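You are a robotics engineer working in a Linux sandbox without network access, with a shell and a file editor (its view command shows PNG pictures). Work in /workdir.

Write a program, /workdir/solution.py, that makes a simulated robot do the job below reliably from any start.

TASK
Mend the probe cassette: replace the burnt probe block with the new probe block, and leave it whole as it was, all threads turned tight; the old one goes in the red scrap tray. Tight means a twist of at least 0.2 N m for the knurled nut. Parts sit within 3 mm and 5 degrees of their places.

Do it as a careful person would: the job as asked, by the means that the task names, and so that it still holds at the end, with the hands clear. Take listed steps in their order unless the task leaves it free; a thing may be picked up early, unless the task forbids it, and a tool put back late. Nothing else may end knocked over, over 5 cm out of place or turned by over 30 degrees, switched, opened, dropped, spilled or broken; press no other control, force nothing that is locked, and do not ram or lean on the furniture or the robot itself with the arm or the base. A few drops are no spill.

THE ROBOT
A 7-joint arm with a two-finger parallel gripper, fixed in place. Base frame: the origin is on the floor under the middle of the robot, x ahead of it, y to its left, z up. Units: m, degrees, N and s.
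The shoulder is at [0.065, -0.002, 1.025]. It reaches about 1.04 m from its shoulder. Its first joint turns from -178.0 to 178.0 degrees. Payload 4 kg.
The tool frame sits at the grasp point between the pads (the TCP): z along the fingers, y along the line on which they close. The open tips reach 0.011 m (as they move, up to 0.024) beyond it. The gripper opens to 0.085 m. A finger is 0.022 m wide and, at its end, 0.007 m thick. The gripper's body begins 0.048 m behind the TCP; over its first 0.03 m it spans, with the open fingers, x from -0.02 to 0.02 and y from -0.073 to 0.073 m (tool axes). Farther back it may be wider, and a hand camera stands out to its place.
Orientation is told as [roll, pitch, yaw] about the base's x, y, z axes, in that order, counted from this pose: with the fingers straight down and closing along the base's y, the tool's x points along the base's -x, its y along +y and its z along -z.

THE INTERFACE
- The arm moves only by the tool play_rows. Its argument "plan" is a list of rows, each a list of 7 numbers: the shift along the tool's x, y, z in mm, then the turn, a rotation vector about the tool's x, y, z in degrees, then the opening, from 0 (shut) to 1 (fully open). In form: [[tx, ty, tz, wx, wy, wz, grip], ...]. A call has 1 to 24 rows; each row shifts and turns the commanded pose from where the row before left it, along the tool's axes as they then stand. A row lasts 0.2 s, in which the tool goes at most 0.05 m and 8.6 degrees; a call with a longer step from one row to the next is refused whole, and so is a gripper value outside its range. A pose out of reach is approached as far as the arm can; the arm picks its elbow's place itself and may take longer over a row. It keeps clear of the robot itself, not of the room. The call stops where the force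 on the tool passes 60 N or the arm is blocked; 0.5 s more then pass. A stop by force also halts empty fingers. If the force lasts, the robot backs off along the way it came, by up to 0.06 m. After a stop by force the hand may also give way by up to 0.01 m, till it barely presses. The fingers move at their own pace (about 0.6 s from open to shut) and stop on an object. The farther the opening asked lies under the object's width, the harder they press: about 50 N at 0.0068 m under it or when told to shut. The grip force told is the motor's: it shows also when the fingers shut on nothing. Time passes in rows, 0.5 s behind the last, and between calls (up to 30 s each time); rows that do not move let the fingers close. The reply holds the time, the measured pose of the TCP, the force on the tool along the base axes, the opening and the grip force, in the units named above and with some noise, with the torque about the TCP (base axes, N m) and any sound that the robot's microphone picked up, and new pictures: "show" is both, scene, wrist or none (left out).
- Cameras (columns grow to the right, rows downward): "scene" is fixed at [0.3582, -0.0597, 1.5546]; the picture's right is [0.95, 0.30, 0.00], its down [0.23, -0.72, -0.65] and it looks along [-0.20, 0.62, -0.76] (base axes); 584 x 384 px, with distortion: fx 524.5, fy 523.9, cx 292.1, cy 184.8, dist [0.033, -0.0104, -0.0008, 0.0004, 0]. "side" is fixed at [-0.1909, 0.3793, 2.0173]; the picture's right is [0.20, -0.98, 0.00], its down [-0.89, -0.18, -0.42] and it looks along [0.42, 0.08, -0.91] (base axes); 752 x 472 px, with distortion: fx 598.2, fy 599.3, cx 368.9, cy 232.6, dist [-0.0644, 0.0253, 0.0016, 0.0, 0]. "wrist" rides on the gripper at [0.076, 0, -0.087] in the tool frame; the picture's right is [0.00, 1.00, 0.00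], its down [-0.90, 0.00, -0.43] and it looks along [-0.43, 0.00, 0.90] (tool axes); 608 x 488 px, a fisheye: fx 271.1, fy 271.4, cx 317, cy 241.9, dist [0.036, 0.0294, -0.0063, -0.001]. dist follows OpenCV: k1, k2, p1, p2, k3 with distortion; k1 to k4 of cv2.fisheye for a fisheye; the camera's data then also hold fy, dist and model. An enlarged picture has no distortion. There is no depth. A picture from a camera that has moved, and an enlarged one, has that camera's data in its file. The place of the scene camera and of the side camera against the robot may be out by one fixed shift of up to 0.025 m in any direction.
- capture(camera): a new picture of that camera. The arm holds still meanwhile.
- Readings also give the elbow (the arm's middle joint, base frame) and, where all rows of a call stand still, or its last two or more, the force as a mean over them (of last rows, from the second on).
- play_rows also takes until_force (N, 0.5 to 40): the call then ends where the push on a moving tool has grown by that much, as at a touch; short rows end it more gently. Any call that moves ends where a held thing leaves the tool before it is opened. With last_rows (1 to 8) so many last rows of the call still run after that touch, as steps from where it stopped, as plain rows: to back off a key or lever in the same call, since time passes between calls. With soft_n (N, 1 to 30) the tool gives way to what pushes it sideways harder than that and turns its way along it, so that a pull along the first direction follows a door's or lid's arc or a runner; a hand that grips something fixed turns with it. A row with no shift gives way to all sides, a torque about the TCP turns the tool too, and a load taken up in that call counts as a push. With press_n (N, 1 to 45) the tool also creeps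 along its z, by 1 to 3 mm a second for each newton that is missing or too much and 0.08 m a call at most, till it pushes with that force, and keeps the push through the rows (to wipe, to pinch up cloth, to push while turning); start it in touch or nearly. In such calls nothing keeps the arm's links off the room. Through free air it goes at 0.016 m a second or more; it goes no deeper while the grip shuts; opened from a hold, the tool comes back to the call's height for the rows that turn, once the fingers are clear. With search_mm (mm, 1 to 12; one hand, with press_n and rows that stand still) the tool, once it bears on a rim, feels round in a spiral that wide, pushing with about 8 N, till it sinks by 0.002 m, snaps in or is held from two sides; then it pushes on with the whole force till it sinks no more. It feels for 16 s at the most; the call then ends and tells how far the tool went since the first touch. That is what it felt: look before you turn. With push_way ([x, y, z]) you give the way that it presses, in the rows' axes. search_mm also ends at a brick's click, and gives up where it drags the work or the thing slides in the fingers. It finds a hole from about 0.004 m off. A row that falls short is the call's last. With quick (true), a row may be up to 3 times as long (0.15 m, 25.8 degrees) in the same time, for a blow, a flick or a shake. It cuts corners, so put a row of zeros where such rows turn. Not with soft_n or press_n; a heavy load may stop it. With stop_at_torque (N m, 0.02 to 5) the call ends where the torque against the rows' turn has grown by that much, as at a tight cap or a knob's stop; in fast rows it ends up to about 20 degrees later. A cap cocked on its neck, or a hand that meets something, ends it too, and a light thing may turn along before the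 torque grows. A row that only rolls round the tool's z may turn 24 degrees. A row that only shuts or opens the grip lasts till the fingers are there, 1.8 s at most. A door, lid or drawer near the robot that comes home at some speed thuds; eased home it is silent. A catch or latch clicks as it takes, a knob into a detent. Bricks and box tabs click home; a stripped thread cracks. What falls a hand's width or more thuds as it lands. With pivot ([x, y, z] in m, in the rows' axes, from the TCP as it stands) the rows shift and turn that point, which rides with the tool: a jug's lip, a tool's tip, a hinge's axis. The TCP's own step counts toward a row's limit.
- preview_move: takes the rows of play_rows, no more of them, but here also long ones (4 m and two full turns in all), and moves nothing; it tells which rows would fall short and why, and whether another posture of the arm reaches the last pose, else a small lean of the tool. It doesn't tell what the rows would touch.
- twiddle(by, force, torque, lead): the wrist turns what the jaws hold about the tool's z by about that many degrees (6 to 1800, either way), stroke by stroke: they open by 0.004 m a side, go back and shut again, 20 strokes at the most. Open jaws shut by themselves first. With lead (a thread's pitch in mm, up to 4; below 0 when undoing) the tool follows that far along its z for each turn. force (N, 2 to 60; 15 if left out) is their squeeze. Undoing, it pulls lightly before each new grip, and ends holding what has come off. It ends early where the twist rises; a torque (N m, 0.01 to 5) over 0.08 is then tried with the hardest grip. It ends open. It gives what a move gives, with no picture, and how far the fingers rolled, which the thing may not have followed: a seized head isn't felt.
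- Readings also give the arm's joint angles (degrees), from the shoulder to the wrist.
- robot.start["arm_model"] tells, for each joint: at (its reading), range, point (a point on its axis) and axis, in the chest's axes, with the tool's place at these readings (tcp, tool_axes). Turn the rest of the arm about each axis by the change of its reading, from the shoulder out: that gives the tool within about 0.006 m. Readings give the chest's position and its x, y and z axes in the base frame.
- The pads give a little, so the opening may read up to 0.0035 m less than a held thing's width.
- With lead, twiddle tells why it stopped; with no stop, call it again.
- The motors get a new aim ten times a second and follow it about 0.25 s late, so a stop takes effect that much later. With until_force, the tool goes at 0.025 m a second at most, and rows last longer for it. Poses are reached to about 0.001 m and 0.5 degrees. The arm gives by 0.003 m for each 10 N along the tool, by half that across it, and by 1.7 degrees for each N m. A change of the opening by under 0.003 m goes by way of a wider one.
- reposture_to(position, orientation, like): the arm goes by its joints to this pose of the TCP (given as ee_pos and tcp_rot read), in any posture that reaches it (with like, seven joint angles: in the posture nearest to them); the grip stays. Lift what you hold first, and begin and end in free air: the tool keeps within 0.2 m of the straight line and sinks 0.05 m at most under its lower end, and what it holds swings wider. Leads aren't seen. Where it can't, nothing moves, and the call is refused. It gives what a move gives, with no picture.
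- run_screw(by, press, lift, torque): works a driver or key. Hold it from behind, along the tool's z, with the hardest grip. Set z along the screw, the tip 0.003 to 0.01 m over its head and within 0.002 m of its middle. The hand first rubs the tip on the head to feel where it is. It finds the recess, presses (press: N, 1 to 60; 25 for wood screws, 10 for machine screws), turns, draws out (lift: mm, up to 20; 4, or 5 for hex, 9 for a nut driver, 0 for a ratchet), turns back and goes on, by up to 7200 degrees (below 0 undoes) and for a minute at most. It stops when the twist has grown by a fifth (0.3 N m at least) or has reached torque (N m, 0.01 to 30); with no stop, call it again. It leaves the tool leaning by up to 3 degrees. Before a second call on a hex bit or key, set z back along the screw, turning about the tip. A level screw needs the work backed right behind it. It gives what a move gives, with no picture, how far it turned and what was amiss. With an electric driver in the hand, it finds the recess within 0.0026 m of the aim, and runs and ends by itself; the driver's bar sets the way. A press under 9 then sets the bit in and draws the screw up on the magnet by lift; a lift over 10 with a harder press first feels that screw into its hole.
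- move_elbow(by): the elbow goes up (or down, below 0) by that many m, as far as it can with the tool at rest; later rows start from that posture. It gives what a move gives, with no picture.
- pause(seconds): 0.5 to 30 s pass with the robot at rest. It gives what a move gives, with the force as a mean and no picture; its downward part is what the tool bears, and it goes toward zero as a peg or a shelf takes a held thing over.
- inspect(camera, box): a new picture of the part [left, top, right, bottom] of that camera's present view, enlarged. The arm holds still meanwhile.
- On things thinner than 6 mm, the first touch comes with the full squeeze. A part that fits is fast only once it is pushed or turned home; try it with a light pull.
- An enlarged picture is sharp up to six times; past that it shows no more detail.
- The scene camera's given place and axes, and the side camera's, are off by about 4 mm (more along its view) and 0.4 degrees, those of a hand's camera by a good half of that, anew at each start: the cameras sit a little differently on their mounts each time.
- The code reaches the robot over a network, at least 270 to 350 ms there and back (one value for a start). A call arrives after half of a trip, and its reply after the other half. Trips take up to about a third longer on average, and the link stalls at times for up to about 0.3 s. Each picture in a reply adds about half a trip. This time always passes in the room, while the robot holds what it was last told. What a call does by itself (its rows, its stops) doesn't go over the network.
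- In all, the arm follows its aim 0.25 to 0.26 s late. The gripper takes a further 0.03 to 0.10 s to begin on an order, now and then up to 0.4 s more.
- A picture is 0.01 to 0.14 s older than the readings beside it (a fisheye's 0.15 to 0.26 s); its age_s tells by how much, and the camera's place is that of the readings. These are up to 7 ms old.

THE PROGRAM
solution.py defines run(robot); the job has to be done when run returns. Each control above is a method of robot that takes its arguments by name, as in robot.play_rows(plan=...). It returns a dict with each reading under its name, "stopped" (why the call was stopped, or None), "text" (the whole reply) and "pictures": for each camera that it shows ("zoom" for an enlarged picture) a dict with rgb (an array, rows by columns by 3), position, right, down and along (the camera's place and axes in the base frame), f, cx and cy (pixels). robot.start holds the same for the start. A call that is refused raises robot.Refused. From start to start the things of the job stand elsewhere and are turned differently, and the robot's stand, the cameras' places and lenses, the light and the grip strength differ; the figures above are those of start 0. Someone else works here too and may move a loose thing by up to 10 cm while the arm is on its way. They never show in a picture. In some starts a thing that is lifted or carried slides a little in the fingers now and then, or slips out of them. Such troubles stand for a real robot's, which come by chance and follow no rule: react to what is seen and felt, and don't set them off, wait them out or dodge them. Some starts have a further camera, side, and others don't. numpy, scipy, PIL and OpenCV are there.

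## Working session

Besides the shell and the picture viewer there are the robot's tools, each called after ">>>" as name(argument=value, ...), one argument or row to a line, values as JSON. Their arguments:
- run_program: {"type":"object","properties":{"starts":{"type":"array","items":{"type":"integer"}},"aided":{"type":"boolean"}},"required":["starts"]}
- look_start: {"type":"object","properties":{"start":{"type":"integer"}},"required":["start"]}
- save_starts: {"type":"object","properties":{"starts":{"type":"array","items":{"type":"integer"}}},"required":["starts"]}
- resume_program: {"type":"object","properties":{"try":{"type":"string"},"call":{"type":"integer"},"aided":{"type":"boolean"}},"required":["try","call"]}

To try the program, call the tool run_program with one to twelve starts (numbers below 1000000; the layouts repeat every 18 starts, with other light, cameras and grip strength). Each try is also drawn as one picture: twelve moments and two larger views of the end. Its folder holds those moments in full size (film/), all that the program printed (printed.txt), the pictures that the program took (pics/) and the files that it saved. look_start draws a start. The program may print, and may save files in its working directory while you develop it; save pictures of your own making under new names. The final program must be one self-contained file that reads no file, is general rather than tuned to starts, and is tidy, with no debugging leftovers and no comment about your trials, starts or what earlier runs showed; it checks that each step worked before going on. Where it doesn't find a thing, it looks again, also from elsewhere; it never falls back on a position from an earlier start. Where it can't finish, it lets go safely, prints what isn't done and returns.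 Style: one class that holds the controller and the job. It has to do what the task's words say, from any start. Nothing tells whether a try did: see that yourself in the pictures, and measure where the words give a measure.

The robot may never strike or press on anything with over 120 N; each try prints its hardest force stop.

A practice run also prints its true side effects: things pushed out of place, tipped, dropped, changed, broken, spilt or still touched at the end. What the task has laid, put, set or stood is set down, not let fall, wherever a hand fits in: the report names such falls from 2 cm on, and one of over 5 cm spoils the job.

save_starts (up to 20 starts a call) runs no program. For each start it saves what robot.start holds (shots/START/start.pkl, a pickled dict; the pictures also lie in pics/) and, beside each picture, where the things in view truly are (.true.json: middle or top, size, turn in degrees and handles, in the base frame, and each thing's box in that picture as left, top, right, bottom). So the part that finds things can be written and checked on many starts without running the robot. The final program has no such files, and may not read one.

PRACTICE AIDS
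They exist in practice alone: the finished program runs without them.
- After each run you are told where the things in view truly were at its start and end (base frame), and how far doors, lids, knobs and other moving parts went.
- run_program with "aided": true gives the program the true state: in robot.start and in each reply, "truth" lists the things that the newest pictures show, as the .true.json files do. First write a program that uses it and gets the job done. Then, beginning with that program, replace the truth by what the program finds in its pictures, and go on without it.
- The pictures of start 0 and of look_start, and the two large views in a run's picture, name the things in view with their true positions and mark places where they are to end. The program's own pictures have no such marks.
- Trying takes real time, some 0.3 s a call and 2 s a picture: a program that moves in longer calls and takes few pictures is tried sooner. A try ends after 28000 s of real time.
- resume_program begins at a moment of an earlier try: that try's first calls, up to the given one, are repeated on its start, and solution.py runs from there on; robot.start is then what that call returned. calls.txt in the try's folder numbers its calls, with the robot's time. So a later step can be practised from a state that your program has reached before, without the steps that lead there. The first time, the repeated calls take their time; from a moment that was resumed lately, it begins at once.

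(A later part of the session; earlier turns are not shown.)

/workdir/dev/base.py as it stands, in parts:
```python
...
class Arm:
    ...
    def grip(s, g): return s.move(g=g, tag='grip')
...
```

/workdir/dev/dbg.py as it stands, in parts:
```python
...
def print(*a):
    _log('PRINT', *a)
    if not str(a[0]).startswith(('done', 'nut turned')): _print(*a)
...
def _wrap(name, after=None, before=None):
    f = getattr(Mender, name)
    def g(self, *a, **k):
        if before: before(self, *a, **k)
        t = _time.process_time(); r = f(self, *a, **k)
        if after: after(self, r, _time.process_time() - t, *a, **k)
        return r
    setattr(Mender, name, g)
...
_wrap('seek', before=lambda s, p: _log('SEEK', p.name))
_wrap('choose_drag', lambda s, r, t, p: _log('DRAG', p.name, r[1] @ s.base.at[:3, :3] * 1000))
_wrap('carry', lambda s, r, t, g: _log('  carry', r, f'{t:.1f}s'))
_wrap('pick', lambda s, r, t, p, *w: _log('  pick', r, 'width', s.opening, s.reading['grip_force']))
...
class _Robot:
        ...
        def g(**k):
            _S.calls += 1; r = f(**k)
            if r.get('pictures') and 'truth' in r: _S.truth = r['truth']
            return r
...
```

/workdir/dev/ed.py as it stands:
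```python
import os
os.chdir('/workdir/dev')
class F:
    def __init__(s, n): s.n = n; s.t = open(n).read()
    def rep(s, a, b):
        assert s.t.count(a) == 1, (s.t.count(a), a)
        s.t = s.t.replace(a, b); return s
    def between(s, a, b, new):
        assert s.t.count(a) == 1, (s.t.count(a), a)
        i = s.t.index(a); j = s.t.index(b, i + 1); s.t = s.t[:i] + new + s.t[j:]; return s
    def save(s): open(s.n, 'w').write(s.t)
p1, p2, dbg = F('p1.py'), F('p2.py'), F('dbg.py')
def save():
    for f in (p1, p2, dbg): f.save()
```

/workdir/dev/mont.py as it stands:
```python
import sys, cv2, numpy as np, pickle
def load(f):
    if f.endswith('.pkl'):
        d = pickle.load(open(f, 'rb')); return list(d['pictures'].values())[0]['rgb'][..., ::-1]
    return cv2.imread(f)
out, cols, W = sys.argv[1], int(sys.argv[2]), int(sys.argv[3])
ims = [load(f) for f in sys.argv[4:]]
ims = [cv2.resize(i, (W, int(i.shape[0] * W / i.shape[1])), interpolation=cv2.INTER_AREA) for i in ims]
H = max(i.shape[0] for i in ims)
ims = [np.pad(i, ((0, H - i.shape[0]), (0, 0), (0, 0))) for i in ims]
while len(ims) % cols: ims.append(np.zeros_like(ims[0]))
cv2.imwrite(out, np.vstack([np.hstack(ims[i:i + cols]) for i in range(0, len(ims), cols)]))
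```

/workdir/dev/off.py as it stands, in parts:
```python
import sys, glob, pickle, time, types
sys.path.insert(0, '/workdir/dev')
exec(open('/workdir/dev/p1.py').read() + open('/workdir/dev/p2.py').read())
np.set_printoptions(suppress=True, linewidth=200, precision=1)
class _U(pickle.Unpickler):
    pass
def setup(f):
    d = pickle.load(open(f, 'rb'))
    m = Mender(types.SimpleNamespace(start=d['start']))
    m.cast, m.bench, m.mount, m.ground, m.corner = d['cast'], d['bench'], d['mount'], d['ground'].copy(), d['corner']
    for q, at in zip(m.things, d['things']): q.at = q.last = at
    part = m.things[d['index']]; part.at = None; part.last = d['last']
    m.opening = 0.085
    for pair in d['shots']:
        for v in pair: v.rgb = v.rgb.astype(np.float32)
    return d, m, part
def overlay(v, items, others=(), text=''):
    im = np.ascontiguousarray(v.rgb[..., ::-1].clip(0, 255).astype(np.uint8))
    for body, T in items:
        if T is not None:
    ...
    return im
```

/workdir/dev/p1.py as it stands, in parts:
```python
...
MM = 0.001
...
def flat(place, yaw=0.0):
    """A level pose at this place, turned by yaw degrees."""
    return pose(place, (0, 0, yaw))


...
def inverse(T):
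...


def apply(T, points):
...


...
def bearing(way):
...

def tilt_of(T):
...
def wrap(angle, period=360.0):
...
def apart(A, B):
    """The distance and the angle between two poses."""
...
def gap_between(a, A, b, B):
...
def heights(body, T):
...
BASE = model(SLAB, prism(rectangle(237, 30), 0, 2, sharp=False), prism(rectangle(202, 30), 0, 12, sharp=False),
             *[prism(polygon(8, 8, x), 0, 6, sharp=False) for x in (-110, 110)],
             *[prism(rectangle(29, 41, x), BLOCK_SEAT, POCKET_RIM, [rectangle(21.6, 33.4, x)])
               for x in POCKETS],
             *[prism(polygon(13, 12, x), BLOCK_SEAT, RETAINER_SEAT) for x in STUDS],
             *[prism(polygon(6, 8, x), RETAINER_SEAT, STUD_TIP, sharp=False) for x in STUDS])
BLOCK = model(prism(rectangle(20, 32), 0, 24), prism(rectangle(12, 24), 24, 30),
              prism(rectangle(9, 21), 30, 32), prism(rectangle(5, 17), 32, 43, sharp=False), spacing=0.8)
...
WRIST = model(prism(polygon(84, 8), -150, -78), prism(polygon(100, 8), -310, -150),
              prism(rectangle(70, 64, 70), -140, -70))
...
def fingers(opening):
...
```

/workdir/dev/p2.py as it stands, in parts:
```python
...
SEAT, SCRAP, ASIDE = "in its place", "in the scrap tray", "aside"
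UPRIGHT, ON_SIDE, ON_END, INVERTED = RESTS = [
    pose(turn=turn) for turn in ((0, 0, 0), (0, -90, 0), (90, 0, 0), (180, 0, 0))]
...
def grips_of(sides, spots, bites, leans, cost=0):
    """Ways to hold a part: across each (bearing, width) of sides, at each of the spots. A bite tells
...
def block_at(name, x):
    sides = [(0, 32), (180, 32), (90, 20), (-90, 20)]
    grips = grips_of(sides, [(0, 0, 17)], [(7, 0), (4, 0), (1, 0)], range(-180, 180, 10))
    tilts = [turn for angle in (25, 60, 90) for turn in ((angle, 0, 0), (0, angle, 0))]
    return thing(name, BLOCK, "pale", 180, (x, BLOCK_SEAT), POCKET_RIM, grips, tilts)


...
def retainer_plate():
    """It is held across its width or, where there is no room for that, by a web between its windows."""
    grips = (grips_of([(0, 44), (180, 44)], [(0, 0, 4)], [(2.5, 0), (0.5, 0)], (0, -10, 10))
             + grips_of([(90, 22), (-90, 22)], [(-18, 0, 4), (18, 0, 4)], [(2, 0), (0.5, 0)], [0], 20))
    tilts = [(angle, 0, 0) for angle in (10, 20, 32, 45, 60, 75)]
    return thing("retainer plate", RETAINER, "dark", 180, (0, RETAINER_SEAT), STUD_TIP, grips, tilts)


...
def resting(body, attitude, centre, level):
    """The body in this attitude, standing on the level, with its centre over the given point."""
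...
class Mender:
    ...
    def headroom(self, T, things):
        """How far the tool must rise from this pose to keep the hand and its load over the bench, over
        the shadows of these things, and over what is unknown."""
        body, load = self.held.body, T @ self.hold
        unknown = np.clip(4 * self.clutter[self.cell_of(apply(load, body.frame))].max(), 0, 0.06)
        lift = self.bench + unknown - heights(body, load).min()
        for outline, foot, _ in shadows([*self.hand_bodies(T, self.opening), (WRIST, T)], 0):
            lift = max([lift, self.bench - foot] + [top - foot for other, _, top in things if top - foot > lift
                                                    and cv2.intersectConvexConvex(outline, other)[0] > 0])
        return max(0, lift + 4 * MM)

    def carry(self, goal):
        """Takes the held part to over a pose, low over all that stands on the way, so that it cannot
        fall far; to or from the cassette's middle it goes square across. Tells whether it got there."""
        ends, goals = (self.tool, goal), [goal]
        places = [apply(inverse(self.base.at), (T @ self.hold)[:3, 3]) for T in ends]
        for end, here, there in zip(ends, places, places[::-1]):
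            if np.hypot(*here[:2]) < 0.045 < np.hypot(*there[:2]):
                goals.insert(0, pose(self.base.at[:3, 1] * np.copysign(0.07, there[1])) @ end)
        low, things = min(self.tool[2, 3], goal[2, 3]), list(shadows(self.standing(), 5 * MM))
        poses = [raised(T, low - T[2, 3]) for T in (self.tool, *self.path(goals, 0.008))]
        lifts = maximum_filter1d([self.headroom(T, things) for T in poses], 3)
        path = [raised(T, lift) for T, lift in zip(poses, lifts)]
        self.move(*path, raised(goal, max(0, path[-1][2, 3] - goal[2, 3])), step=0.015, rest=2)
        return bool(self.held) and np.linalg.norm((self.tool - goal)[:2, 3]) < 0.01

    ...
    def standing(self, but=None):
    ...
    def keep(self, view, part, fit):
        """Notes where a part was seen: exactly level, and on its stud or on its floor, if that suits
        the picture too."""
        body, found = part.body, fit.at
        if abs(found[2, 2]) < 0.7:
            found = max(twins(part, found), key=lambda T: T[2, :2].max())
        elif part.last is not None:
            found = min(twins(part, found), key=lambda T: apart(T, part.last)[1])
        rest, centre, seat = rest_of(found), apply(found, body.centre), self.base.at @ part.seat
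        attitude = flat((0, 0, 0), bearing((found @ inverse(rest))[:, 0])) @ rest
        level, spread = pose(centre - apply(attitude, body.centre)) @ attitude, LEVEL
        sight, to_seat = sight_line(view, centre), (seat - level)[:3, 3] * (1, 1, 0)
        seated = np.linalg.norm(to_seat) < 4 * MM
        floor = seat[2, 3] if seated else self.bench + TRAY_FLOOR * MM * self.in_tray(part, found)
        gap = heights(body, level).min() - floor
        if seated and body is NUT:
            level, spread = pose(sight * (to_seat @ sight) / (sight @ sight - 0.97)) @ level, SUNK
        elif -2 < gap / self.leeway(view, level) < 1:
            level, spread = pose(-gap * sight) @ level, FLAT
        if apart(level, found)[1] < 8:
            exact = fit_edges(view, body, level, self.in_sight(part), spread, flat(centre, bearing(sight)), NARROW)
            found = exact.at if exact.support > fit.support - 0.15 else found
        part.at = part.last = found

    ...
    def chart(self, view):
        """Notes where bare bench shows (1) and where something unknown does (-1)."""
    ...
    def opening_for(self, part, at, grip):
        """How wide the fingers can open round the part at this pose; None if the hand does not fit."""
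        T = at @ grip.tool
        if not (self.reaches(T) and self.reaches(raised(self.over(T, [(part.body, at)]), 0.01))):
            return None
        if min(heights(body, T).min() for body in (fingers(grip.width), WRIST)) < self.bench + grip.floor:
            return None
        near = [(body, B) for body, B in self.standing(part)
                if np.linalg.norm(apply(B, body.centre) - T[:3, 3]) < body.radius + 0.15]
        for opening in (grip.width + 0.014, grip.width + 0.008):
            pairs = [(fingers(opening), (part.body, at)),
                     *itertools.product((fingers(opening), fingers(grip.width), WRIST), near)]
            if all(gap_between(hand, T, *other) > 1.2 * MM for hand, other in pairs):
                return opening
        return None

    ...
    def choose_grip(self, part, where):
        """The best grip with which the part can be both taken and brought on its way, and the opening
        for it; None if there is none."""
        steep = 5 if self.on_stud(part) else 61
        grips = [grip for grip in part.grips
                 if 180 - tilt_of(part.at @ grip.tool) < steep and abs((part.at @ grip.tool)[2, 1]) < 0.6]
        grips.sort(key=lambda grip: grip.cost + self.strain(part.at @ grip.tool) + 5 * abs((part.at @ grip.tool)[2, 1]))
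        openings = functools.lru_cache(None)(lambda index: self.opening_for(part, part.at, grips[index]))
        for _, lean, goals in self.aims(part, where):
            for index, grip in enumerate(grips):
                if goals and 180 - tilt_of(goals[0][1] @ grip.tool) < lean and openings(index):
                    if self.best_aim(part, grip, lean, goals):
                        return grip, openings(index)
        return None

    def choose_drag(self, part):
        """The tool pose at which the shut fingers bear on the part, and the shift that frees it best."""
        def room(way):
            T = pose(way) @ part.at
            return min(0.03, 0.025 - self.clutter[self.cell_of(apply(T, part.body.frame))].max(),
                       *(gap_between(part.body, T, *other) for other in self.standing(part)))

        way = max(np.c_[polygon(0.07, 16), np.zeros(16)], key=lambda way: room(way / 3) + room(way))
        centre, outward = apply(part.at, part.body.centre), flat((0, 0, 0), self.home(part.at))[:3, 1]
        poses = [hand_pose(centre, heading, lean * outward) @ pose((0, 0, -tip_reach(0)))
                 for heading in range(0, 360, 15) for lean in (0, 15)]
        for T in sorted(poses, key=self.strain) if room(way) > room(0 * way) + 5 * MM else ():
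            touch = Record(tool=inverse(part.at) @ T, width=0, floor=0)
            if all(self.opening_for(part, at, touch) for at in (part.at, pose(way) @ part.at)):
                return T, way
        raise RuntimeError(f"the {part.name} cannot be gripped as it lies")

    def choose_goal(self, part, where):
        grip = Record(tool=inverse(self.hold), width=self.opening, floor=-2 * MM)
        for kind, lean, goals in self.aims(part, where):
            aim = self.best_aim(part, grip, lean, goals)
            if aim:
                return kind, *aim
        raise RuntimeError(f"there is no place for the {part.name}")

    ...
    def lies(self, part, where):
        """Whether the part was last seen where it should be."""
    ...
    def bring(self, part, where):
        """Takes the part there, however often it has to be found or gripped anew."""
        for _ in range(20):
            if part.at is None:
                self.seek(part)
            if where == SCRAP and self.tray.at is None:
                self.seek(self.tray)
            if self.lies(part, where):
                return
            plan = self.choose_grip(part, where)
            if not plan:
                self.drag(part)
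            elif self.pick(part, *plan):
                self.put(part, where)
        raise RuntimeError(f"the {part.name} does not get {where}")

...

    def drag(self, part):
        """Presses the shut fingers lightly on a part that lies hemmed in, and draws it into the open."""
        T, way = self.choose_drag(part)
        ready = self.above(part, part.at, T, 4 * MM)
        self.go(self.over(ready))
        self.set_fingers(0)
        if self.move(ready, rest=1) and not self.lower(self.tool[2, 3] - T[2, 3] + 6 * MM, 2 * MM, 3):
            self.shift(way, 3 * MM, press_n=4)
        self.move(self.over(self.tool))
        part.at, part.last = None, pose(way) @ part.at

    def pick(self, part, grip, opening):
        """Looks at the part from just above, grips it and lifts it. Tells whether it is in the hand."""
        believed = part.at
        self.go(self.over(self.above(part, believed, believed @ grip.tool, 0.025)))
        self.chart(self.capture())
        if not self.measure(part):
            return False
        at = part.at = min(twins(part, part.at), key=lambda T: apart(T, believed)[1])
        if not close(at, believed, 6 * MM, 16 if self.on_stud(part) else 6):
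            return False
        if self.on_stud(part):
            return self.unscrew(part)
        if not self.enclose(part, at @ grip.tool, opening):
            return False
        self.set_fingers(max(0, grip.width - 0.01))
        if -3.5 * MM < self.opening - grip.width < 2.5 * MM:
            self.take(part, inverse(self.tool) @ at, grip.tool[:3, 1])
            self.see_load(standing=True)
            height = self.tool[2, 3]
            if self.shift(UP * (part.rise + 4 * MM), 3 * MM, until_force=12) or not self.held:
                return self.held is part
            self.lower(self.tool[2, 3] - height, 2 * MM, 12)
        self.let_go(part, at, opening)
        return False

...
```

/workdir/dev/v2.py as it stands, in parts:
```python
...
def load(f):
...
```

```bash
cd /workdir; echo "== 7"; grep -n -A30 "PRINT done: seat the new" runs/018_start7/log.txt | cut -c1-240; echo "== 14";  grep -A16 "PRINT done: seat the new" runs/018_start14/log.txt | cut -c1-240; python dev/mont.py /tmp/m.png 2 700 runs/018_start7/ov_033.jpg runs/018_start7/ov_046.jpg runs/018_start14/ov_028.jpg runs/018_start14/ov_029.jpg
```

```text
== 7
181:  602.3 #310 PRINT done: seat the new block
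182-  602.3 #310 GRIP retainer plate -> in its place: w 22 open 30 cost 20.00 lean 0 twist -34 strain 0.1 0.1s
183-  608.1 #314   see ov46 retainer plate ok s 0.99 c 0.87 n 11 0.2s [162.2 547.0 742.1] yaw 134.7 tilt 1.6 centre [162.14 547.02 746.05] TRUE [162. 547. 746.] -45.0 2
184-  608.1 #314      kept [161.3 546.5 739.6] yaw 134.1 tilt 0.0 centre [161.27 546.49 743.61]
185-  618.3 #321    play 4 {'until_force': 4} tcp [173.3 533.7 768.9] F [-0.6, -0.7, 0.9] Tz -0.01 w 0.0307 0.4 STOP stopped in row 4: the force on the tool changed by as much as was asked; the commanded pose now lies on the row's line, as 
186-  619.3 #322   pick False width 0.0307 0.1
187-  619.3 #322 GRIP retainer plate -> in its place: w 22 open 30 cost 20.00 lean 0 twist -34 strain 0.1 0.1s
188-  622.4 #326   see ov47 retainer plate ok s 0.99 c 0.88 n 11 0.2s [162.0 547.1 741.8] yaw 134.7 tilt 1.6 centre [161.92 547.15 745.82] TRUE [162. 547. 746.] -45.0 2
189-  622.4 #326      kept [161.2 546.7 739.6] yaw 134.1 tilt 0.0 centre [161.19 546.69 743.61]
190-  631.0 #332    play 4 {'until_force': 4} tcp [175.1 533.  769.1] F [-0.6, -0.2, 0.2] Tz -0.04 w 0.0306 0.0 STOP stopped in row 4: the force on the tool changed by as much as was asked; the commanded pose now lies on the row's line, as 
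191-  632.0 #333   pick False width 0.0306 0.0
192-  632.0 #333 GRIP retainer plate -> in its place: w 22 open 30 cost 20.00 lean 0 twist -34 strain 0.1 0.1s
193-  636.3 #338   see ov48 retainer plate ok s 0.99 c 0.87 n 11 0.2s [161.8 546.8 741.9] yaw 134.4 tilt 1.6 centre [161.68 546.9  745.9 ] TRUE [162. 547. 746.] -46.0 2
194-  636.3 #338      kept [160.9 546.4 739.6] yaw 133.8 tilt 0.0 centre [160.92 546.41 743.61]
195-  645.0 #344    play 4 {'until_force': 4} tcp [173.6 533.7 769. ] F [-0.4, 0.0, 0.8] Tz -0.03 w 0.0305 0.8 STOP stopped in row 4: the force on the tool changed by as much as was asked; the commanded pose now lies on the row's line, as f
196-  646.2 #345   pick False width 0.0305 0.0
197-  646.2 #345 GRIP retainer plate -> in its place: w 22 open 30 cost 20.00 lean 0 twist -35 strain 0.1 0.1s
198-  649.3 #349   see ov49 retainer plate ok s 0.99 c 0.87 n 11 0.2s [161.4 547.0 741.9] yaw 134.1 tilt 1.6 centre [161.34 547.02 745.9 ] TRUE [162. 547. 746.] -46.0 2
199-  649.3 #349      kept [160.5 546.6 739.6] yaw 133.6 tilt 0.0 centre [160.55 546.56 743.61]
200-  658.1 #355    play 4 {'until_force': 4} tcp [174.3 533.8 769.2] F [-0.3, -0.5, 1.3] Tz -0.03 w 0.0305 0.3 STOP stopped in row 4: the force on the tool changed by as much as was asked; the commanded pose now lies on the row's line, as 
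201-  659.1 #356   pick False width 0.0299 0.1
202-  659.1 #356 GRIP retainer plate -> in its place: w 22 open 30 cost 20.00 lean 0 twist -38 strain 0.1 0.1s
203-  663.5 #361   see ov50 retainer plate ok s 0.99 c 0.88 n 11 0.2s [161.4 546.5 741.8] yaw 134.0 tilt 1.5 centre [161.27 546.56 745.78] TRUE [161. 547. 746.] -46.0 2
204-  663.5 #361      kept [160.7 545.9 739.6] yaw 133.5 tilt 0.0 centre [160.69 545.95 743.61]
205-  671.0 #366    play 4 {'until_force': 4} tcp [149.3 558.  768.2] F [-0.2, -0.8, 0.6] Tz 0.01 w 0.0304 0.1 STOP stopped in row 4: the force on the tool changed by as much as was asked; the commanded pose now lies on the row's line, as f
206-  672.0 #367   pick False width 0.0304 0.0
207-  672.0 #367 GRIP retainer plate -> in its place: w 22 open 30 cost 20.00 lean 0 twist -35 strain 0.1 0.1s
208-  676.1 #372   see ov51 retainer plate ok s 0.99 c 0.88 n 11 0.2s [161.1 546.5 742.2] yaw 134.0 tilt 1.6 centre [160.97 546.53 746.18] TRUE [161. 547. 746.] -46.0 2
209-  676.1 #372      kept [160.0 546.1 739.6] yaw 133.5 tilt 0.0 centre [160.05 546.06 743.61]
210-  684.5 #378    play 4 {'until_force': 4} tcp [172.1 532.5 774.7] F [-0.6, 0.2, 0.3] Tz 0.02 w 0.0301 0.2 STOP stopped in row 3: the force on the tool changed by as much as was asked; the commanded pose now lies on the row's line, as fa
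211-  685.6 #379   pick False width 0.0301 0.0
== 14
  529.3 #263 PRINT done: seat the new block
  529.3 #263 GRIP retainer plate -> in its place: w 22 open 30 cost 20.00 lean 0 twist -43 strain 0.1 0.1s
  535.2 #267   see ov41 retainer plate ok s 0.99 c 0.86 n 11 0.2s [105.2 582.9 741.8] yaw 134.3 tilt 1.2 centre [105.12 582.99 745.76] TRUE [105. 583. 746.] -46.0 1
  535.2 #267      kept [104.5 582.5 739.7] yaw 133.8 tilt 0.0 centre [104.5  582.45 743.72]
  541.6 #271    play 4 {'until_force': 4} tcp [ 92.7 597.3 767.6] F [0.6, 0.4, 1.3] Tz -0.02 w 0.0304 0.2  
  544.7 #274    play 1 {} tcp [ 92.4 596.5 767.7] F [1.7, 1.5, 7.6] Tz 0.03 w 0.0304 1.1  
  545.7 #275    play 1 {} tcp [ 92.3 596.4 767.7] F [0.9, 1.3, 10.1] Tz 0.06 w 0.0304 0.8  
  546.9 #276    play 0 {} tcp [ 93.3 595.2 767.9] F [1.9, 0.1, 10.5] Tz 0.07 w 0.0225 51.9  
  548.3 #277    play 0 {} tcp [ 93.2 595.2 767.9] F [1.3, -1.4, 11.5] Tz 0.07 w 0.0225 51.2  
  548.3 #278   see ov42 retainer plate ok s 0.99 c 0.87 n 52 0.5s [104.9 581.4 741.9] yaw 133.5 tilt 1.3 centre [104.84 581.44 745.87] TRUE [105. 582. 746.] -46.0 1
  548.3 #278   load True tcp-in-part [18.04 -1.13 25.99] z [  0.     0.07 -57.3 ] y [-57.3   0.   -0. ] centre [104.84 581.44 745.87]
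  552.8 #279    play 12 {'until_force': 12} tcp [ 91.7 593.8 794.8] F [-0.3, 0.6, -1.4] Tz 0.01 w 0.0225 51.3  
  552.8 #279   pick True width 0.0225 51.3
  554.2 #281   see ov43 retainer plate ok s 0.99 c 0.82 n 52 0.5s [103.2 579.7 768.3] yaw 133.6 tilt 1.2 centre [103.17 579.73 772.29] TRUE [103. 580. 772.] -46.0 1
  554.2 #281   load True tcp-in-part [18.03 -1.24 25.95] z [  0.     0.14 -57.3 ] y [-57.3  -0.   -0. ] centre [103.17 579.73 772.29]
  554.2 #281 PRINT Stopped: there is no place for the retainer plate. Not done: put the retainer plate back; put the guide plate back; tighten the first nut; tighten the second nut; check the whole.
  558.0 #282    play 14 {'until_force': 4} tcp [ 92.1 593.4 768.1] F [-0.1, -0.3, 0.7] Tz -0.05 w 0.0225 51.0 STOP stopped in row 9: the force on the tool changed by as much as was asked; the commanded pose now lies on the row's line, as fa
```

View /tmp/m.png

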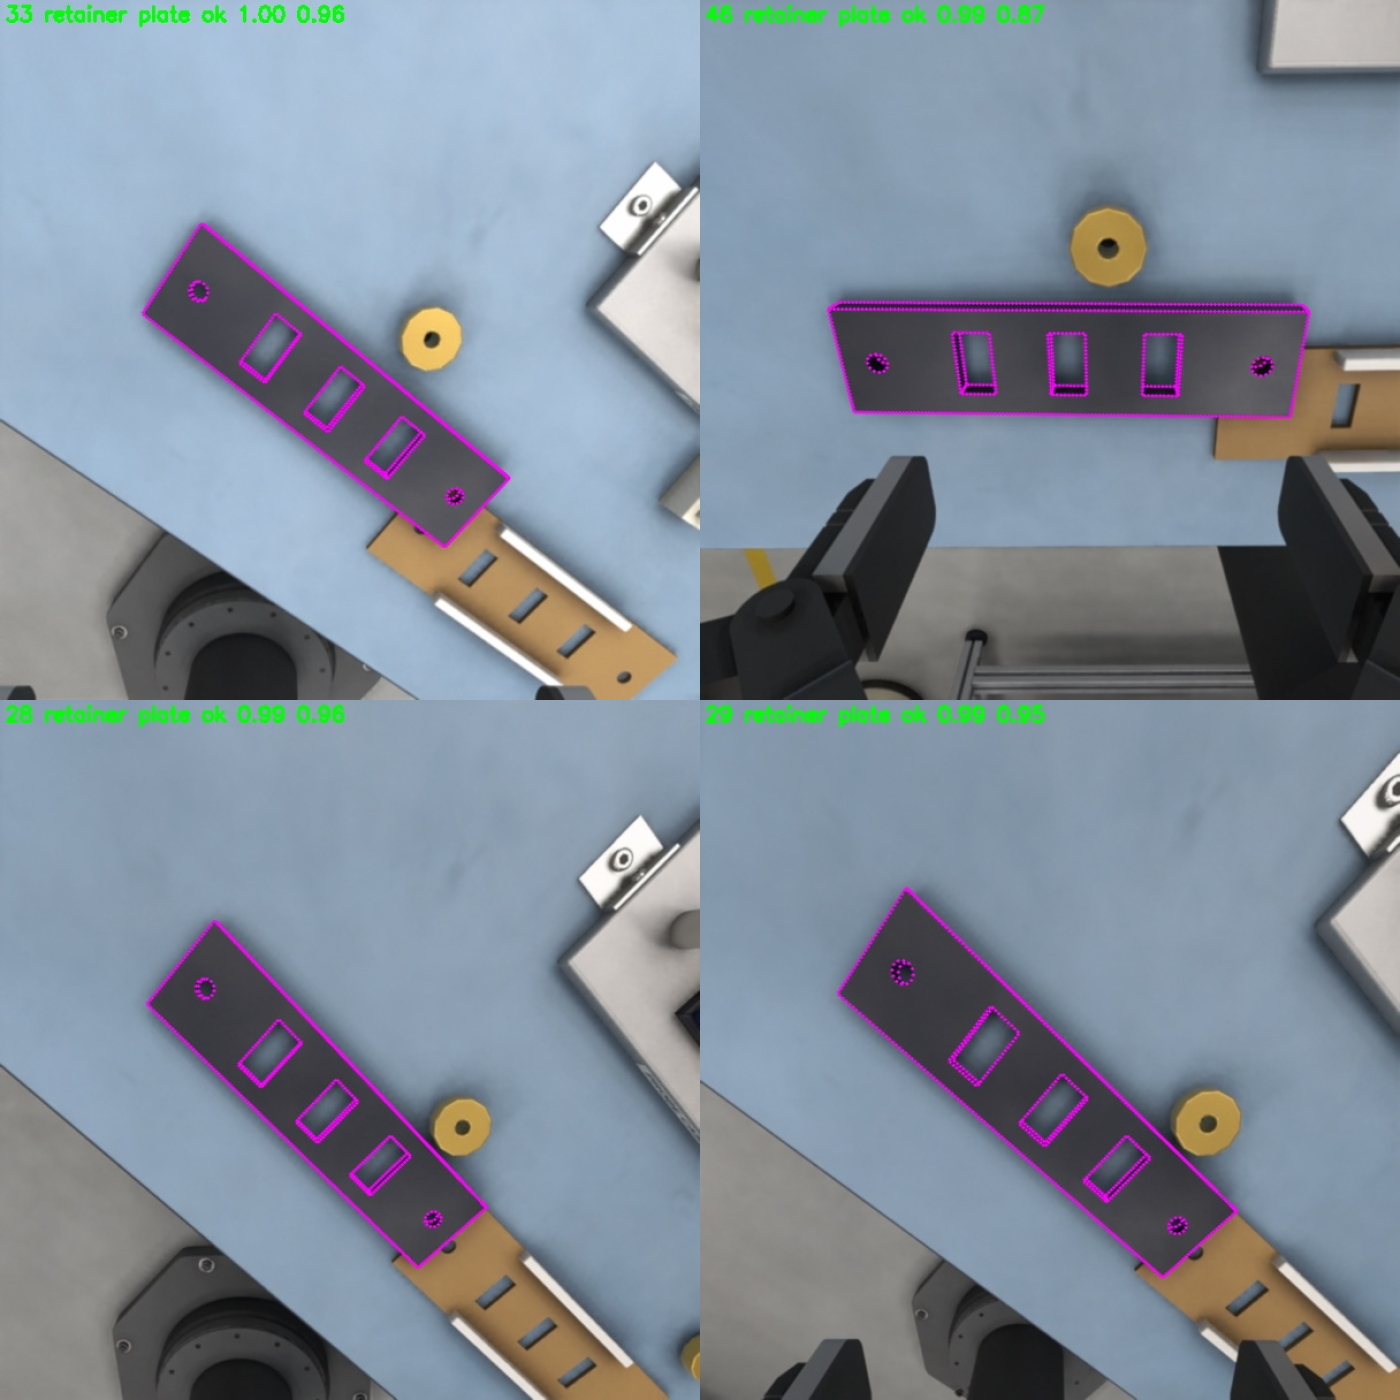

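```bash
cd /workdir; f(){ echo "== $1 $2"; grep -B9 -A3 "^ *$2 .*slipped" runs/018_start$1/log.txt | cut -c1-230; }; f 0 399.8; f 12 353.3; f 0 836.8; f 2 783.3; f 2 833.5; f 0 1017.6
```

```text
== 0 399.8
  381.9 #165   see ov24 knurled nut ok s 0.99 c 0.94 n 11 0.1s [47.7 552.4 739.8] yaw 60.5 tilt 0.6 centre [ 47.66 552.47 748.81] TRUE [ 48. 553. 749.] -134.0 0
  381.9 #165      kept [47.4 552.6 740.0] yaw 60.5 tilt 0.0 centre [ 47.39 552.62 749.03]
  381.9 #165 PRINT done: take the second nut off
  381.9 #165 GRIP guide plate -> aside: w 52 open 66 cost 0.00 lean 0 twist 63 strain 0.3 0.1s
  386.8 #169   see ov25 guide plate ok s 0.96 c 0.82 n 11 0.3s [231.8 528.8 785.8] yaw 135.1 tilt 0.2 centre [231.81 528.76 792.83] TRUE [232. 529. 793.] -45.0 0
  386.8 #169      kept [231.8 528.8 786.0] yaw 135.1 tilt 0.0 centre [231.81 528.77 793.03]
  393.0 #172    play 7 {'until_force': 4} tcp [231.8 528.5 808.3] F [-0.2, -0.1, -0.2] Tz 0.02 w 0.0665 0.0  
  395.8 #175   see ov26 guide plate ok s 0.96 c 0.84 n 52 0.5s [231.9 528.3 786.1] yaw 135.1 tilt 0.1 centre [231.94 528.29 793.07] TRUE [232. 528. 793.] -45.0 1
  395.8 #175   load True tcp-in-part [ 0.09 -0.06 22.67] z [ -0.1  -0.  -57.3] y [  0.  -57.3   0. ] centre [231.93 528.29 793.03]
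  399.8 #176 PRINT the guide plate slipped out of the fingers
  399.8 #176    play 9 {'until_force': 12} tcp [232.7 529.4 834.9] F [-0.1, -0.2, 0.3] Tz -0.02 w 0.0423 0.2  
  399.8 #176   pick False width 0.0423 0.2
  399.8 #176 SEEK guide plate
== 12 353.3
  332.3 #136 PRINT done: take the second nut off
  332.3 #136 GRIP guide plate -> aside: w 52 open 66 cost 0.00 lean 0 twist 81 strain 0.5 0.1s
  337.8 #140   see ov20 guide plate ok s 0.97 c 0.82 n 11 0.2s [443.9 528.7 786.0] yaw 135.0 tilt 0.6 centre [443.8  528.69 792.98] TRUE [444. 529. 793.] -45.0 0
  337.8 #140      kept [443.9 528.6 786.0] yaw 135.0 tilt 0.0 centre [443.86 528.64 792.99]
  344.6 #144    play 7 {'until_force': 4} tcp [443.6 527.5 808.2] F [-0.2, -0.5, 0.1] Tz -0.03 w 0.0665 0.0  
  348.2 #148   see ov21 guide plate ok s 0.97 c 0.84 n 52 0.5s [443.9 528.9 786.2] yaw 135.1 tilt 0.6 centre [443.87 528.89 793.21] TRUE [444. 529. 793.] -45.0 0
  348.2 #148   load True tcp-in-part [-0.14 -0.18 22.51] z [ -0.1   0.  -57.3] y [  0.  -57.3  -0. ] centre [443.92 528.91 792.99]
  352.1 #149    play 9 {'until_force': 12} tcp [443.7 528.3 834.9] F [0.5, 0.7, -0.7] Tz 0.01 w 0.0518 0.1  
  352.1 #149   pick True width 0.0518 0.1
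  353.3 #150 PRINT the guide plate slipped out of the fingers
  353.3 #150    play 0 {} tcp [443.8 528.2 834.5] F [0.2, 0.0, 0.1] Tz 0.03 w 0.0424 0.1 STOP stopped in row 2: the held thing left the tool; the commanded pose is now the measured one 
  353.3 #151 SEEK guide plate
  360.5 #156   see ov22 guide plate ok s 0.99 c 0.79 n 699 2.7s [443.6 528.7 786.0] yaw 135.0 tilt 1.3 centre [443.54 528.58 792.97] TRUE [444. 529. 793.] -45.0 0
== 0 836.8
  806.2 #424 PRINT done: put the retainer plate back
  806.2 #424 GRIP guide plate -> in its place: w 5 open 19 cost 20.00 lean 0 twist 51 strain 0.2 0.0s
  815.7 #429   see ov70 guide plate ok s 0.99 c 0.80 n 11 0.3s [145.1 441.1 739.8] yaw 134.8 tilt 0.7 centre [145.1  441.18 746.79] TRUE [145. 441. 747.] -45.0 0
  815.7 #429      kept [145.0 441.2 740.0] yaw 134.9 tilt 0.0 centre [145.03 441.25 747.03]
  824.6 #435    play 4 {'until_force': 4} tcp [111.2 442.8 770.2] F [0.3, 0.1, -0.2] Tz -0.01 w 0.0183 0.0  
  831.8 #442   see ov71 guide plate ok s 0.92 c 0.79 n 52 0.4s [144.6 441.0 739.8] yaw 135.0 tilt 0.2 centre [144.58 441.02 746.8 ] TRUE [145. 441. 747.] -45.0 0
  831.8 #442   load True tcp-in-part [24.39 23.4  30.39] z [ -0.1   0.  -57.3] y [ -0.  -57.3   0. ] centre [144.47 441.03 747.03]
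  835.7 #443    play 9 {'until_force': 12} tcp [110.9 442.1 796.9] F [0.1, -0.8, -0.2] Tz 0.0 w 0.0031 2.3  
  835.7 #443   pick True width 0.0031 2.3
  836.8 #444 PRINT the guide plate slipped out of the fingers
  836.8 #444    play 0 {} tcp [110.9 441.8 796.5] F [0.4, 0.0, -0.7] Tz -0.03 w 0.0 40.0 STOP stopped in row 2: the held thing left the tool; the commanded pose is now the measured one 
  836.8 #445 SEEK guide plate
  842.9 #450   see ov72 guide plate ok s 1.00 c 0.79 n 213 1.7s [140.2 440.6 738.7] yaw 135.1 tilt 0.9 centre [140.21 440.69 745.67] TRUE [140. 441. 747.] -45.0 0
== 2 783.3
  762.9 #380   see ov58 guide plate ok s 0.89 c 0.82 n 52 0.5s [504.1 335.9 765.9] yaw 135.1 tilt 0.3 centre [504.1  335.9  772.85] TRUE [504. 336. 773.] -45.0 0
  762.9 #380   load True tcp-in-part [ 0.29 -0.09 22.17] z [ -0.2  -0.  -57.3] y [-0.  57.3  0. ] centre [504.11 335.89 772.83]
  762.9 #380 GOAL guide plate in its place [302.3 599.5 785.6] yaw 135.0 tilt 0.0 rel [ 0. -0.] lean 0 twist -113 strain 0.9 0.0s
  778.7 #383    play 56 {} tcp [283.1 581.7 828.9] F [-19.9, -22.2, 4.4] Tz -0.15 w 0.052 36.0  
  778.7 #383   carry False 0.1s
  780.2 #384    play 0 {} tcp [283.  581.7 828.8] F [-20.9, -21.1, 4.4] Tz -0.21 w 0.052 35.4  
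  780.2 #385   see ov59 guide plate ok s 0.86 c 0.82 n 52 0.5s [281.6 579.4 799.6] yaw 134.9 tilt 5.3 centre [282.   579.93 806.52] TRUE [282. 580. 807.] -45.0 5
  780.2 #385   load True tcp-in-part [ 0.21 -0.12 29.38] z [ -0.21  -0.   -57.3 ] y [-0.  57.3 -0. ] centre [281.93 579.95 806.51]
  780.2 #385 GOAL guide plate in its place [302.3 599.5 785.6] yaw 135.0 tilt 0.0 rel [ 0. -0.] lean 0 twist -113 strain 0.9 0.0s
  783.3 #386 PRINT the guide plate slipped out of the fingers
  783.3 #386    play 6 {} tcp [300.8 600.1 867.3] F [-0.5, -0.5, 5.0] Tz -0.02 w 0.0431 1.3 STOP stopped in row 5: the held thing left the tool; the commanded pose is now the measured one 
  783.3 #386   carry False 0.0s
  783.3 #386 SEEK guide plate
== 2 833.5
  804.1 #399      kept [261.4 559.5 747.6] yaw 133.1 tilt 16.9 centre [259.93 558.11 754.29]
  814.7 #405    play 12 {'until_force': 4} tcp [221.  557.1 769.2] F [-0.1, -1.0, -0.4] Tz 0.02 w 0.0189 0.0  
  821.8 #412   see ov63 guide plate ok s 0.84 c 0.79 n 52 0.4s [260.9 559.0 748.3] yaw 133.2 tilt 17.3 centre [259.4  557.58 755.  ] TRUE [259. 558. 755.] -47.0 17
  821.8 #412   load True tcp-in-part [25.56 23.77 30.07] z [  0.12   0.   -57.3 ] y [  0.  -57.3  -0. ] centre [259.97 557.84 754.34]
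  825.9 #413    play 9 {'until_force': 12} tcp [221.  555.4 795.6] F [0.3, 0.9, -0.5] Tz -0.02 w 0.005 37.2  
  825.9 #413   pick True width 0.005 37.2
  827.4 #415   see ov64 guide plate ok s 0.86 c 0.80 n 52 0.4s [261.0 558.3 773.8] yaw 133.4 tilt 16.7 centre [259.53 556.9  780.53] TRUE [259. 557. 781.] -47.0 17
  827.4 #415   load True tcp-in-part [25.54 23.67 29.64] z [  0.16   0.   -57.3 ] y [  0.  -57.3  -0. ] centre [259.76 556.79 780.45]
  827.4 #415 GOAL guide plate aside [246.6 431.6 739.6] yaw 135.0 tilt 0.0 rel [-79.29 158.14] lean 0 twist 64 strain 0.3 0.1s
  833.5 #416 PRINT the guide plate slipped out of the fingers
  833.5 #416    play 18 {} tcp [211.6 433.1 783.1] F [0.0, 0.1, -0.3] Tz 0.01 w 0.0 31.9 STOP stopped in row 20: the held thing left the tool; the commanded pose is now the measured one 
  833.5 #416   carry False 0.0s
  833.5 #416 SEEK guide plate
== 0 1017.6
  991.8 #546      kept [352.9 414.0 758.0] yaw -101.2 tilt 180.0 centre [352.93 414.04 749.03]
 1001.3 #552    play 7 {'until_force': 4} tcp [352.4 413.6 766. ] F [0.1, 0.5, -0.2] Tz -0.03 w 0.0395 0.1  
 1008.3 #559   see ov90 knurled nut ok s 0.83 c 0.97 n 52 0.3s [351.6 412.8 756.1] yaw -101.4 tilt 177.7 centre [351.94 412.87 747.12] TRUE [353. 414. 749.] -86.0 180
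 1008.3 #559   load True tcp-in-part [ 0.24  0.3  -7.46] z [ 0.15  0.26 57.3 ] y [ 49.62 -28.65   0.  ] centre [353.24 413.67 749.04]
 1011.5 #560    play 6 {'until_force': 12} tcp [352.8 413.9 781.6] F [-0.6, -0.5, -1.0] Tz 0.03 w 0.0253 44.7  
 1011.5 #560   pick True width 0.0253 44.7
 1012.9 #562   see ov91 knurled nut ok s 0.85 c 0.97 n 52 0.3s [352.1 413.8 773.4] yaw -101.2 tilt 178.4 centre [352.3  413.78 764.42] TRUE [353. 414. 765.] -86.0 180
 1012.9 #562   load True tcp-in-part [ 0.22  0.31 -7.35] z [ 0.15  0.26 57.3 ] y [ 49.62 -28.65   0.  ] centre [352.95 413.95 764.95]
 1012.9 #562 GOAL knurled nut aside [335.9 313.0 758.0] yaw -60.0 tilt 180.0 rel [-225.9    79.68] lean 0 twist 11 strain 0.0 0.1s
 1017.6 #563 PRINT the knurled nut slipped out of the fingers
 1017.6 #563    play 15 {} tcp [340.7 331.9 780.4] F [0.1, 0.7, -0.2] Tz 0.02 w 0.0149 0.0 STOP stopped in row 13: the held thing left the tool; the commanded pose is now the measured one 
 1017.6 #563   carry False 0.0s
 1017.6 #563 SEEK knurled nut
```

```bash
cd /workdir; grep -H -B4 "DRAG.*\(block\|nut\)" runs/017_*/log.txt | cut -c1-230 | grep -E "kept|DRAG|see" | head -40; cat dev/t_why.py | head -40
```

```text
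runs/017_start1/log.txt-  471.3 #232      kept [389.3 497.0 739.8] yaw 92.8 tilt 0.0 centre [389.31 496.99 761.26]
runs/017_start1/log.txt-  477.0 #235   see ov36 burnt probe block ok s 0.81 c 0.74 n 11 0.1s [389.7 497.7 740.0] yaw 92.6 tilt 0.6 centre [389.9  497.64 761.51] TRUE [389. 498. 761.] -87.0 0
runs/017_start1/log.txt-  477.0 #235      kept [389.8 497.6 739.8] yaw 92.7 tilt 0.0 centre [389.82 497.61 761.26]
runs/017_start1/log.txt:  477.0 #236 DRAG burnt probe block [34.31 -6.9   0.  ]
from off import *
import collections
def why(m, part, at, grip):
    T = at @ grip.tool
    if not m.reaches(T): return 'twist' if abs(m.twist(T)) >= 155 else 'stretch%+d' % np.sign(m.stretch(T) + 0.2)
    if not m.reaches(raised(m.over(T, [(part.body, at)]), 0.01)): return 'reach over'
    if heights(fingers(grip.width), T).min() < m.bench + grip.floor: return 'floor fingers'
    if heights(WRIST, T).min() < m.bench + grip.floor: return 'floor wrist'
    for q in m.things:
        if q.at is not None and q is not part:
            for n, hand in (('f', fingers(grip.width + 0.008)), ('f', fingers(grip.width)), ('w', WRIST)):
                if gap_between(hand, T, q.body, q.at) < 1.2 * MM: return n + ' hits ' + q.name
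    return 'ok'
for name, steps in (('start10/drop_0', 2), ('start3/drop_1', 1), ('start9/drop_4', 2), ('start12/drop_2', 0), ('start3/drop_4', 0)):
    d, m, part = setup(f'/workdir/runs/016_{name}.pkl'); wide = d['shots'][0][0]
    part.at = part.last = np.load('/tmp/at_' + name.replace('/', '_') + '.npy'); m.tool = wide.tool; m.chart(wide)
    where = SCRAP if part.body is BLOCK else ASIDE
    for _ in range(steps):
        g, op = m.choose_grip(part, where); m.held, m.hold, m.opening, part.at = part, inverse(g.tool), g.width, None
        part.at = part.last = m.choose_goal(part, where)[1]; m.held = None
    print(name, 'rel', apply(inverse(m.base.at), part.at[:3, 3]) * 1000, 'r', np.linalg.norm((part.at[:3, 3] - m.shoulder)[:2]), 'top vs home', wrap(bearing(part.at[:, 2]) - m.home(part.at)), 'top in cassette', part.at[:3, 2] @ m.base.at[:3, :3])
    if steps:
        goal_rest = UPRIGHT if part.at[2, 2] > -0.5 else None
        gs = [g for g in part.grips if 180 - tilt_of(part.at @ g.tool) < 61 and abs((part.at @ g.tool)[2, 1]) < 0.6 and (180 - tilt_of(g.tool) < 61 if goal_rest is not None else 180 - tilt_of(part.at @ g.tool) > 29)]
        print('  pick', collections.Counter(why(m, part, part.at, g) for g in gs))
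        ok = [g for g in gs if why(m, part, part.at, g) == 'ok']
        for rest in ([UPRIGHT] if goal_rest is not None else [ON_SIDE, ON_END]):
            goals = m.free_places(part, rest)
            print('  put', collections.Counter(why(m, part, T, g) for g in ok if 180 - tilt_of(rest @ g.tool) < 61 for _, T in goals[::5]))
    else:
        def room(way):
            T = pose(way) @ part.at
            return (round(-1000 * float(m.clutter[m.cell_of(apply(T, part.body.frame))].max())), round(1000 * min(gap_between(part.body, T, *other) for other in m.standing(part))))
        print('  room', room(np.zeros(3)), [room(w) for w in np.c_[polygon(0.07, 16), np.zeros(16)]])
        point = apply(part.at, part.body.centre) + UP * tip_reach(0)
        print('  ', collections.Counter(why(m, part, part.at, Record(tool=inverse(part.at) @ hand_pose(point, h), width=0, floor=0)) for h in range(0, 360, 15)))
```

```bash
cd /workdir/dev; python - <<'E'
from ed import *
p2.rep('''    sides = [(0, 32), (180, 32), (90, 20), (-90, 20)]
    grips = grips_of(sides, [(0, 0, 17)], [(7, 0), (4, 0), (1, 0)], range(-180, 180, 10))
''','''    """It is held by its body or, where there is no room for that, by its upper edge or its crown."""
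    sides = [(0, 32), (180, 32), (90, 20), (-90, 20)]
    grips = (grips_of(sides, [(0, 0, 17)], [(7, 0), (4, 0), (1, 0)], range(-180, 180, 10))
             + grips_of(sides, [(0, 0, 14)], [(-5.5, 0)], (-90, 90), 20)
             + grips_of([(0, 24), (180, 24), (90, 12), (-90, 12)], [(0, 0, 27)], [(1.5, 0)], [0], 20))
''')
p2.rep("[(2, 0), (0.5, 0)], [0], 20))", "[(0.5, 0)], [0], 20))")
p2.rep('''            pairs = [(fingers(opening), (part.body, at)),
                     *itertools.product((fingers(opening), fingers(grip.width), WRIST), near)]
            if all(gap_between(hand, T, *other) > 1.2 * MM for hand, other in pairs):
''','''            if gap_between(fingers(opening), T, part.body, at) > -MM and all(
                    gap_between(hand, T, *other) > 1.2 * MM
                    for hand in (fingers(opening), fingers(grip.width), WRIST) for other in near):
''')
p2.rep("        if apart(level, found)[1] < 8:\n", "        if np.ptp(heights(body, found) - heights(body, level)) < (5 if part.small else 3.3) * MM:\n")
p2.rep("path[-1][2, 3] - goal[2, 3])), step=0.015, rest=2)", "path[-1][2, 3] - goal[2, 3])), step=0.015, until_force=10)")
p2.rep("return max(0, lift + 4 * MM)", "return max(0, lift + 6 * MM)")
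p2.between("    def choose_drag(", "    def choose_goal(", "")
p2.between("    def drag(", "    def pick(", "")
p2.rep('''            plan = self.choose_grip(part, where)
            if not plan:
                self.drag(part)
            elif self.pick(part, *plan):
''','''            if self.pick(part, *self.choose_grip(part, where)):
''')
p2.rep('''                        return grip, openings(index)
        return None
''','''                        return grip, openings(index)
        raise RuntimeError(f"the {part.name} cannot be gripped as it lies")
''')
p2.rep('''and the opening
        for it; None if there is none."""''', '''and the opening
        for it."""''')
dbg.between("_wrap('choose_drag'", "_wrap('carry'", "")
save()
E
cat > t_near.py <<'E'
from off import *
import collections
from multiprocessing import Pool
def one(seed):
    rng = np.random.default_rng(seed)
    name = ['start12', 'start13', 'start4', 'start5', 'start8', 'start9'][seed % 6]
    d, m, part = setup(f'/workdir/runs/016_{name}/drop_4.pkl'); wide = d['shots'][0][0]
    m.tool = wide.tool
    part.at = np.load(f'/tmp/at_{name}_drop_4.npy'); m.chart(wide)
    if seed % 4 == 3: part = m.nuts[0]
    rest = RESTS[rng.integers(0, 3)] if part.body is BLOCK else [UPRIGHT, ON_SIDE, INVERTED][rng.integers(0, 3)]
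    att = flat((0, 0, 0), rng.uniform(0, 360)) @ rest
    x, side = rng.uniform(-90, 90), rng.choice([-1, 1]); want = rng.uniform(0, 4) * MM
    for y in np.arange(45, 90, 0.5):
        T = resting(part.body, att, apply(m.base.at, np.array([x, side * y, 0]) * MM), m.bench)
        if gap_between(part.body, T, BASE, m.base.at) > want: break
    if any(gap_between(part.body, T, *o) < 0 for o in m.standing(part)): return None
    part.at = part.last = T; where = SCRAP if part.body is BLOCK else ASIDE
    s = f"{seed} {name} {part.name[:7]} tilt {tilt_of(T):.0f} yaw {wrap(bearing(att[:, 1]) - bearing(m.base.at[:, 1]), 180):.0f} side {side} "
    for step in range(5):
        try: g, op = m.choose_grip(part, where)
        except RuntimeError: return s + 'FAIL'
        T = part.at @ g.tool
        m.held, m.hold, m.opening, part.at = part, inverse(g.tool), g.width, None
        kind, goal, op2 = m.choose_goal(part, where); m.held = None
        s += f"| w{g.width*1000:.0f} c{g.cost:.1f} lean {180 - tilt_of(T):.0f} -> {kind[:5]} tilt {tilt_of(goal):.0f} "
        part.at = part.last = goal
        if m.lies(part, where): return s
    return s + 'LOOP'
if __name__ == '__main__':
    with Pool(2) as p: out = [s for s in p.map(one, range(120)) if s]
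    print(len(out), sum('c20' in s for s in out)); print('\n'.join(s for s in out if 'FAIL' in s or 'LOOP' in s))
E
OMP_NUM_THREADS=1 timeout 550 python t_near.py
```

```text
120 24
11 start9 knurled tilt 0 yaw 45 side -1 FAIL
29 start9 old pro tilt 90 yaw 47 side -1 FAIL
36 start12 old pro tilt 90 yaw 8 side -1 FAIL
53 start9 old pro tilt 90 yaw -56 side -1 FAIL
65 start9 old pro tilt 0 yaw 52 side -1 FAIL
```

```bash
cd /workdir; grep -E "see ov.*new probe" runs/018_start6/log.txt runs/018_start12/log.txt | cut -c1-110; ls runs/018_start6/pics | head -80 | tr '\n' ' '; ls /workdir /workdir/dev | tr '\n' ' '
```

```text
runs/018_start6/log.txt:   56.6 #34   see ov10 new probe block ok s 0.81 c 0.95 n 18 0.7s [347.6 663.6 739.7] 
runs/018_start6/log.txt:   62.1 #37   see ov11 new probe block ok s 0.83 c 0.96 n 11 0.1s [347.7 662.9 740.3] 
runs/018_start6/log.txt:  489.1 #238   see ov36 new probe block ok s 0.95 c 0.94 n 11 0.2s [347.8 662.8 740.4]
runs/018_start6/log.txt:  504.9 #250   see ov37 new probe block ok s 0.80 c 0.82 n 52 0.3s [348.7 662.4 739.7]
runs/018_start6/log.txt:  509.5 #253   see ov38 new probe block ok s 0.86 c 0.82 n 52 0.4s [349.0 662.5 753.8]
runs/018_start6/log.txt:  518.8 #257   see ov39 new probe block ok s 0.81 c 0.80 n 52 0.3s [302.9 528.6 765.9]
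runs/018_start6/log.txt:  532.3 #267   see ov40 new probe block ok s 0.92 c 0.90 n 11 0.1s [302.6 528.5 755.9]
runs/018_start12/log.txt:   55.9 #34   see ov10 new probe block ok s 0.86 c 0.89 n 18 0.6s [256.8 614.2 737.3]
runs/018_start12/log.txt:   61.6 #37   see ov11 new probe block ok s 0.94 c 0.95 n 11 0.1s [259.6 613.9 739.7]
runs/018_start12/log.txt:  565.4 #282   see ov45 new probe block ok s 0.91 c 0.91 n 11 0.2s [260.1 613.8 740.9
runs/018_start12/log.txt:  579.2 #292   see ov46 new probe block ok s 0.88 c 0.78 n 52 0.4s [260.8 612.8 738.7
runs/018_start12/log.txt:  583.9 #295   see ov47 new probe block ok s 0.88 c 0.77 n 52 0.3s [261.0 613.2 754.4
runs/018_start12/log.txt:  596.5 #300   see ov48 new probe block ok s 0.86 c 0.79 n 52 0.3s [443.3 529.4 766.9
runs/018_start12/log.txt:  610.6 #310   see ov49 new probe block ok s 0.90 c 0.83 n 11 0.1s [443.7 529.8 755.5
000_scene.json 000_scene.png 000_side.json 000_side.png 000_wrist.json 000_wrist.png 004_wrist.json 004_wrist.png 005_zoom.json 005_zoom.png 009_zoom.json 009_zoom.png 013_zoom.json 013_zoom.png 017_zoom.json 017_zoom.png 021_zoom.json 021_zoom.png 024_zoom.json 024_zoom.png 028_zoom.json 028_zoom.png 032_wrist.json 032_wrist.png 033_zoom.json 033_zoom.png 037_zoom.json 037_zoom.png 038_wrist.json 038_wrist.png 042_wrist.json 042_wrist.png 043_zoom.json 043_zoom.png 047_zoom.json 047_zoom.png 048_wrist.json 048_wrist.png 052_wrist.json 052_wrist.png 053_zoom.json 053_zoom.png 104_zoom.json 104_zoom.png 109_zoom.json 109_zoom.png 116_zoom.json 116_zoom.png 119_wrist.json 119_wrist.png 120_zoom.json 120_zoom.png 164_zoom.json 164_zoom.png 168_zoom.json 168_zoom.png 175_zoom.json 175_zoom.png 178_wrist.json 178_wrist.png 179_zoom.json 179_zoom.png 193_zoom.json 193_zoom.png 196_zoom.json 196_zoom.png 201_zoom.json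 201_zoom.png 208_zoom.json 208_zoom.png 211_wrist.json 211_wrist.png 212_zoom.json 212_zoom.png 223_zoom.json 223_zoom.png 226_zoom.json 226_zoom.png 232_zoom.json 232_zoom.png /workdir: dev pics runs shots solution.py start0  /workdir/dev: base.py build.sh dbg.py dims.py e1.py e2.py e3.py e4.py e5.py e6.py e7.py e8.py e9.py ed.py geo.py geo_old.py m1.py m2.py m3.py m4.py m5.py mont.py off.py p1.py p1_v15.py p1_v17.py p2.py p2_v15.py p2_v17.py sum.sh t_grip.py t_id.py t_near.py t_why.py v2.py viz.py x_drop.py x_slip.py x_slip2.py x_special.py 
```

```bash
cd /workdir; python dev/mont.py /tmp/m.png 3 520 runs/018_start6/pics/{037,238,267}_zoom.png runs/018_start12/pics/{037,282,310}_zoom.png
```

```text
[ WARN:0@0.065] global loadsave.cpp:275 findDecoder imread_('runs/018_start6/pics/267_zoom.png'): can't open/read file: check file path/integrity
[ WARN:0@0.078] global loadsave.cpp:275 findDecoder imread_('runs/018_start12/pics/282_zoom.png'): can't open/read file: check file path/integrity
[ WARN:0@0.078] global loadsave.cpp:275 findDecoder imread_('runs/018_start12/pics/310_zoom.png'): can't open/read file: check file path/integrity
Traceback (most recent call last):
  File "/workdir/dev/mont.py", line 8, in <module>
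    ims = [cv2.resize(i, (W, int(i.shape[0] * W / i.shape[1])), interpolation=cv2.INTER_AREA) for i in ims]
                                 ^^^^^^^
AttributeError: 'NoneType' object has no attribute 'shape'
```

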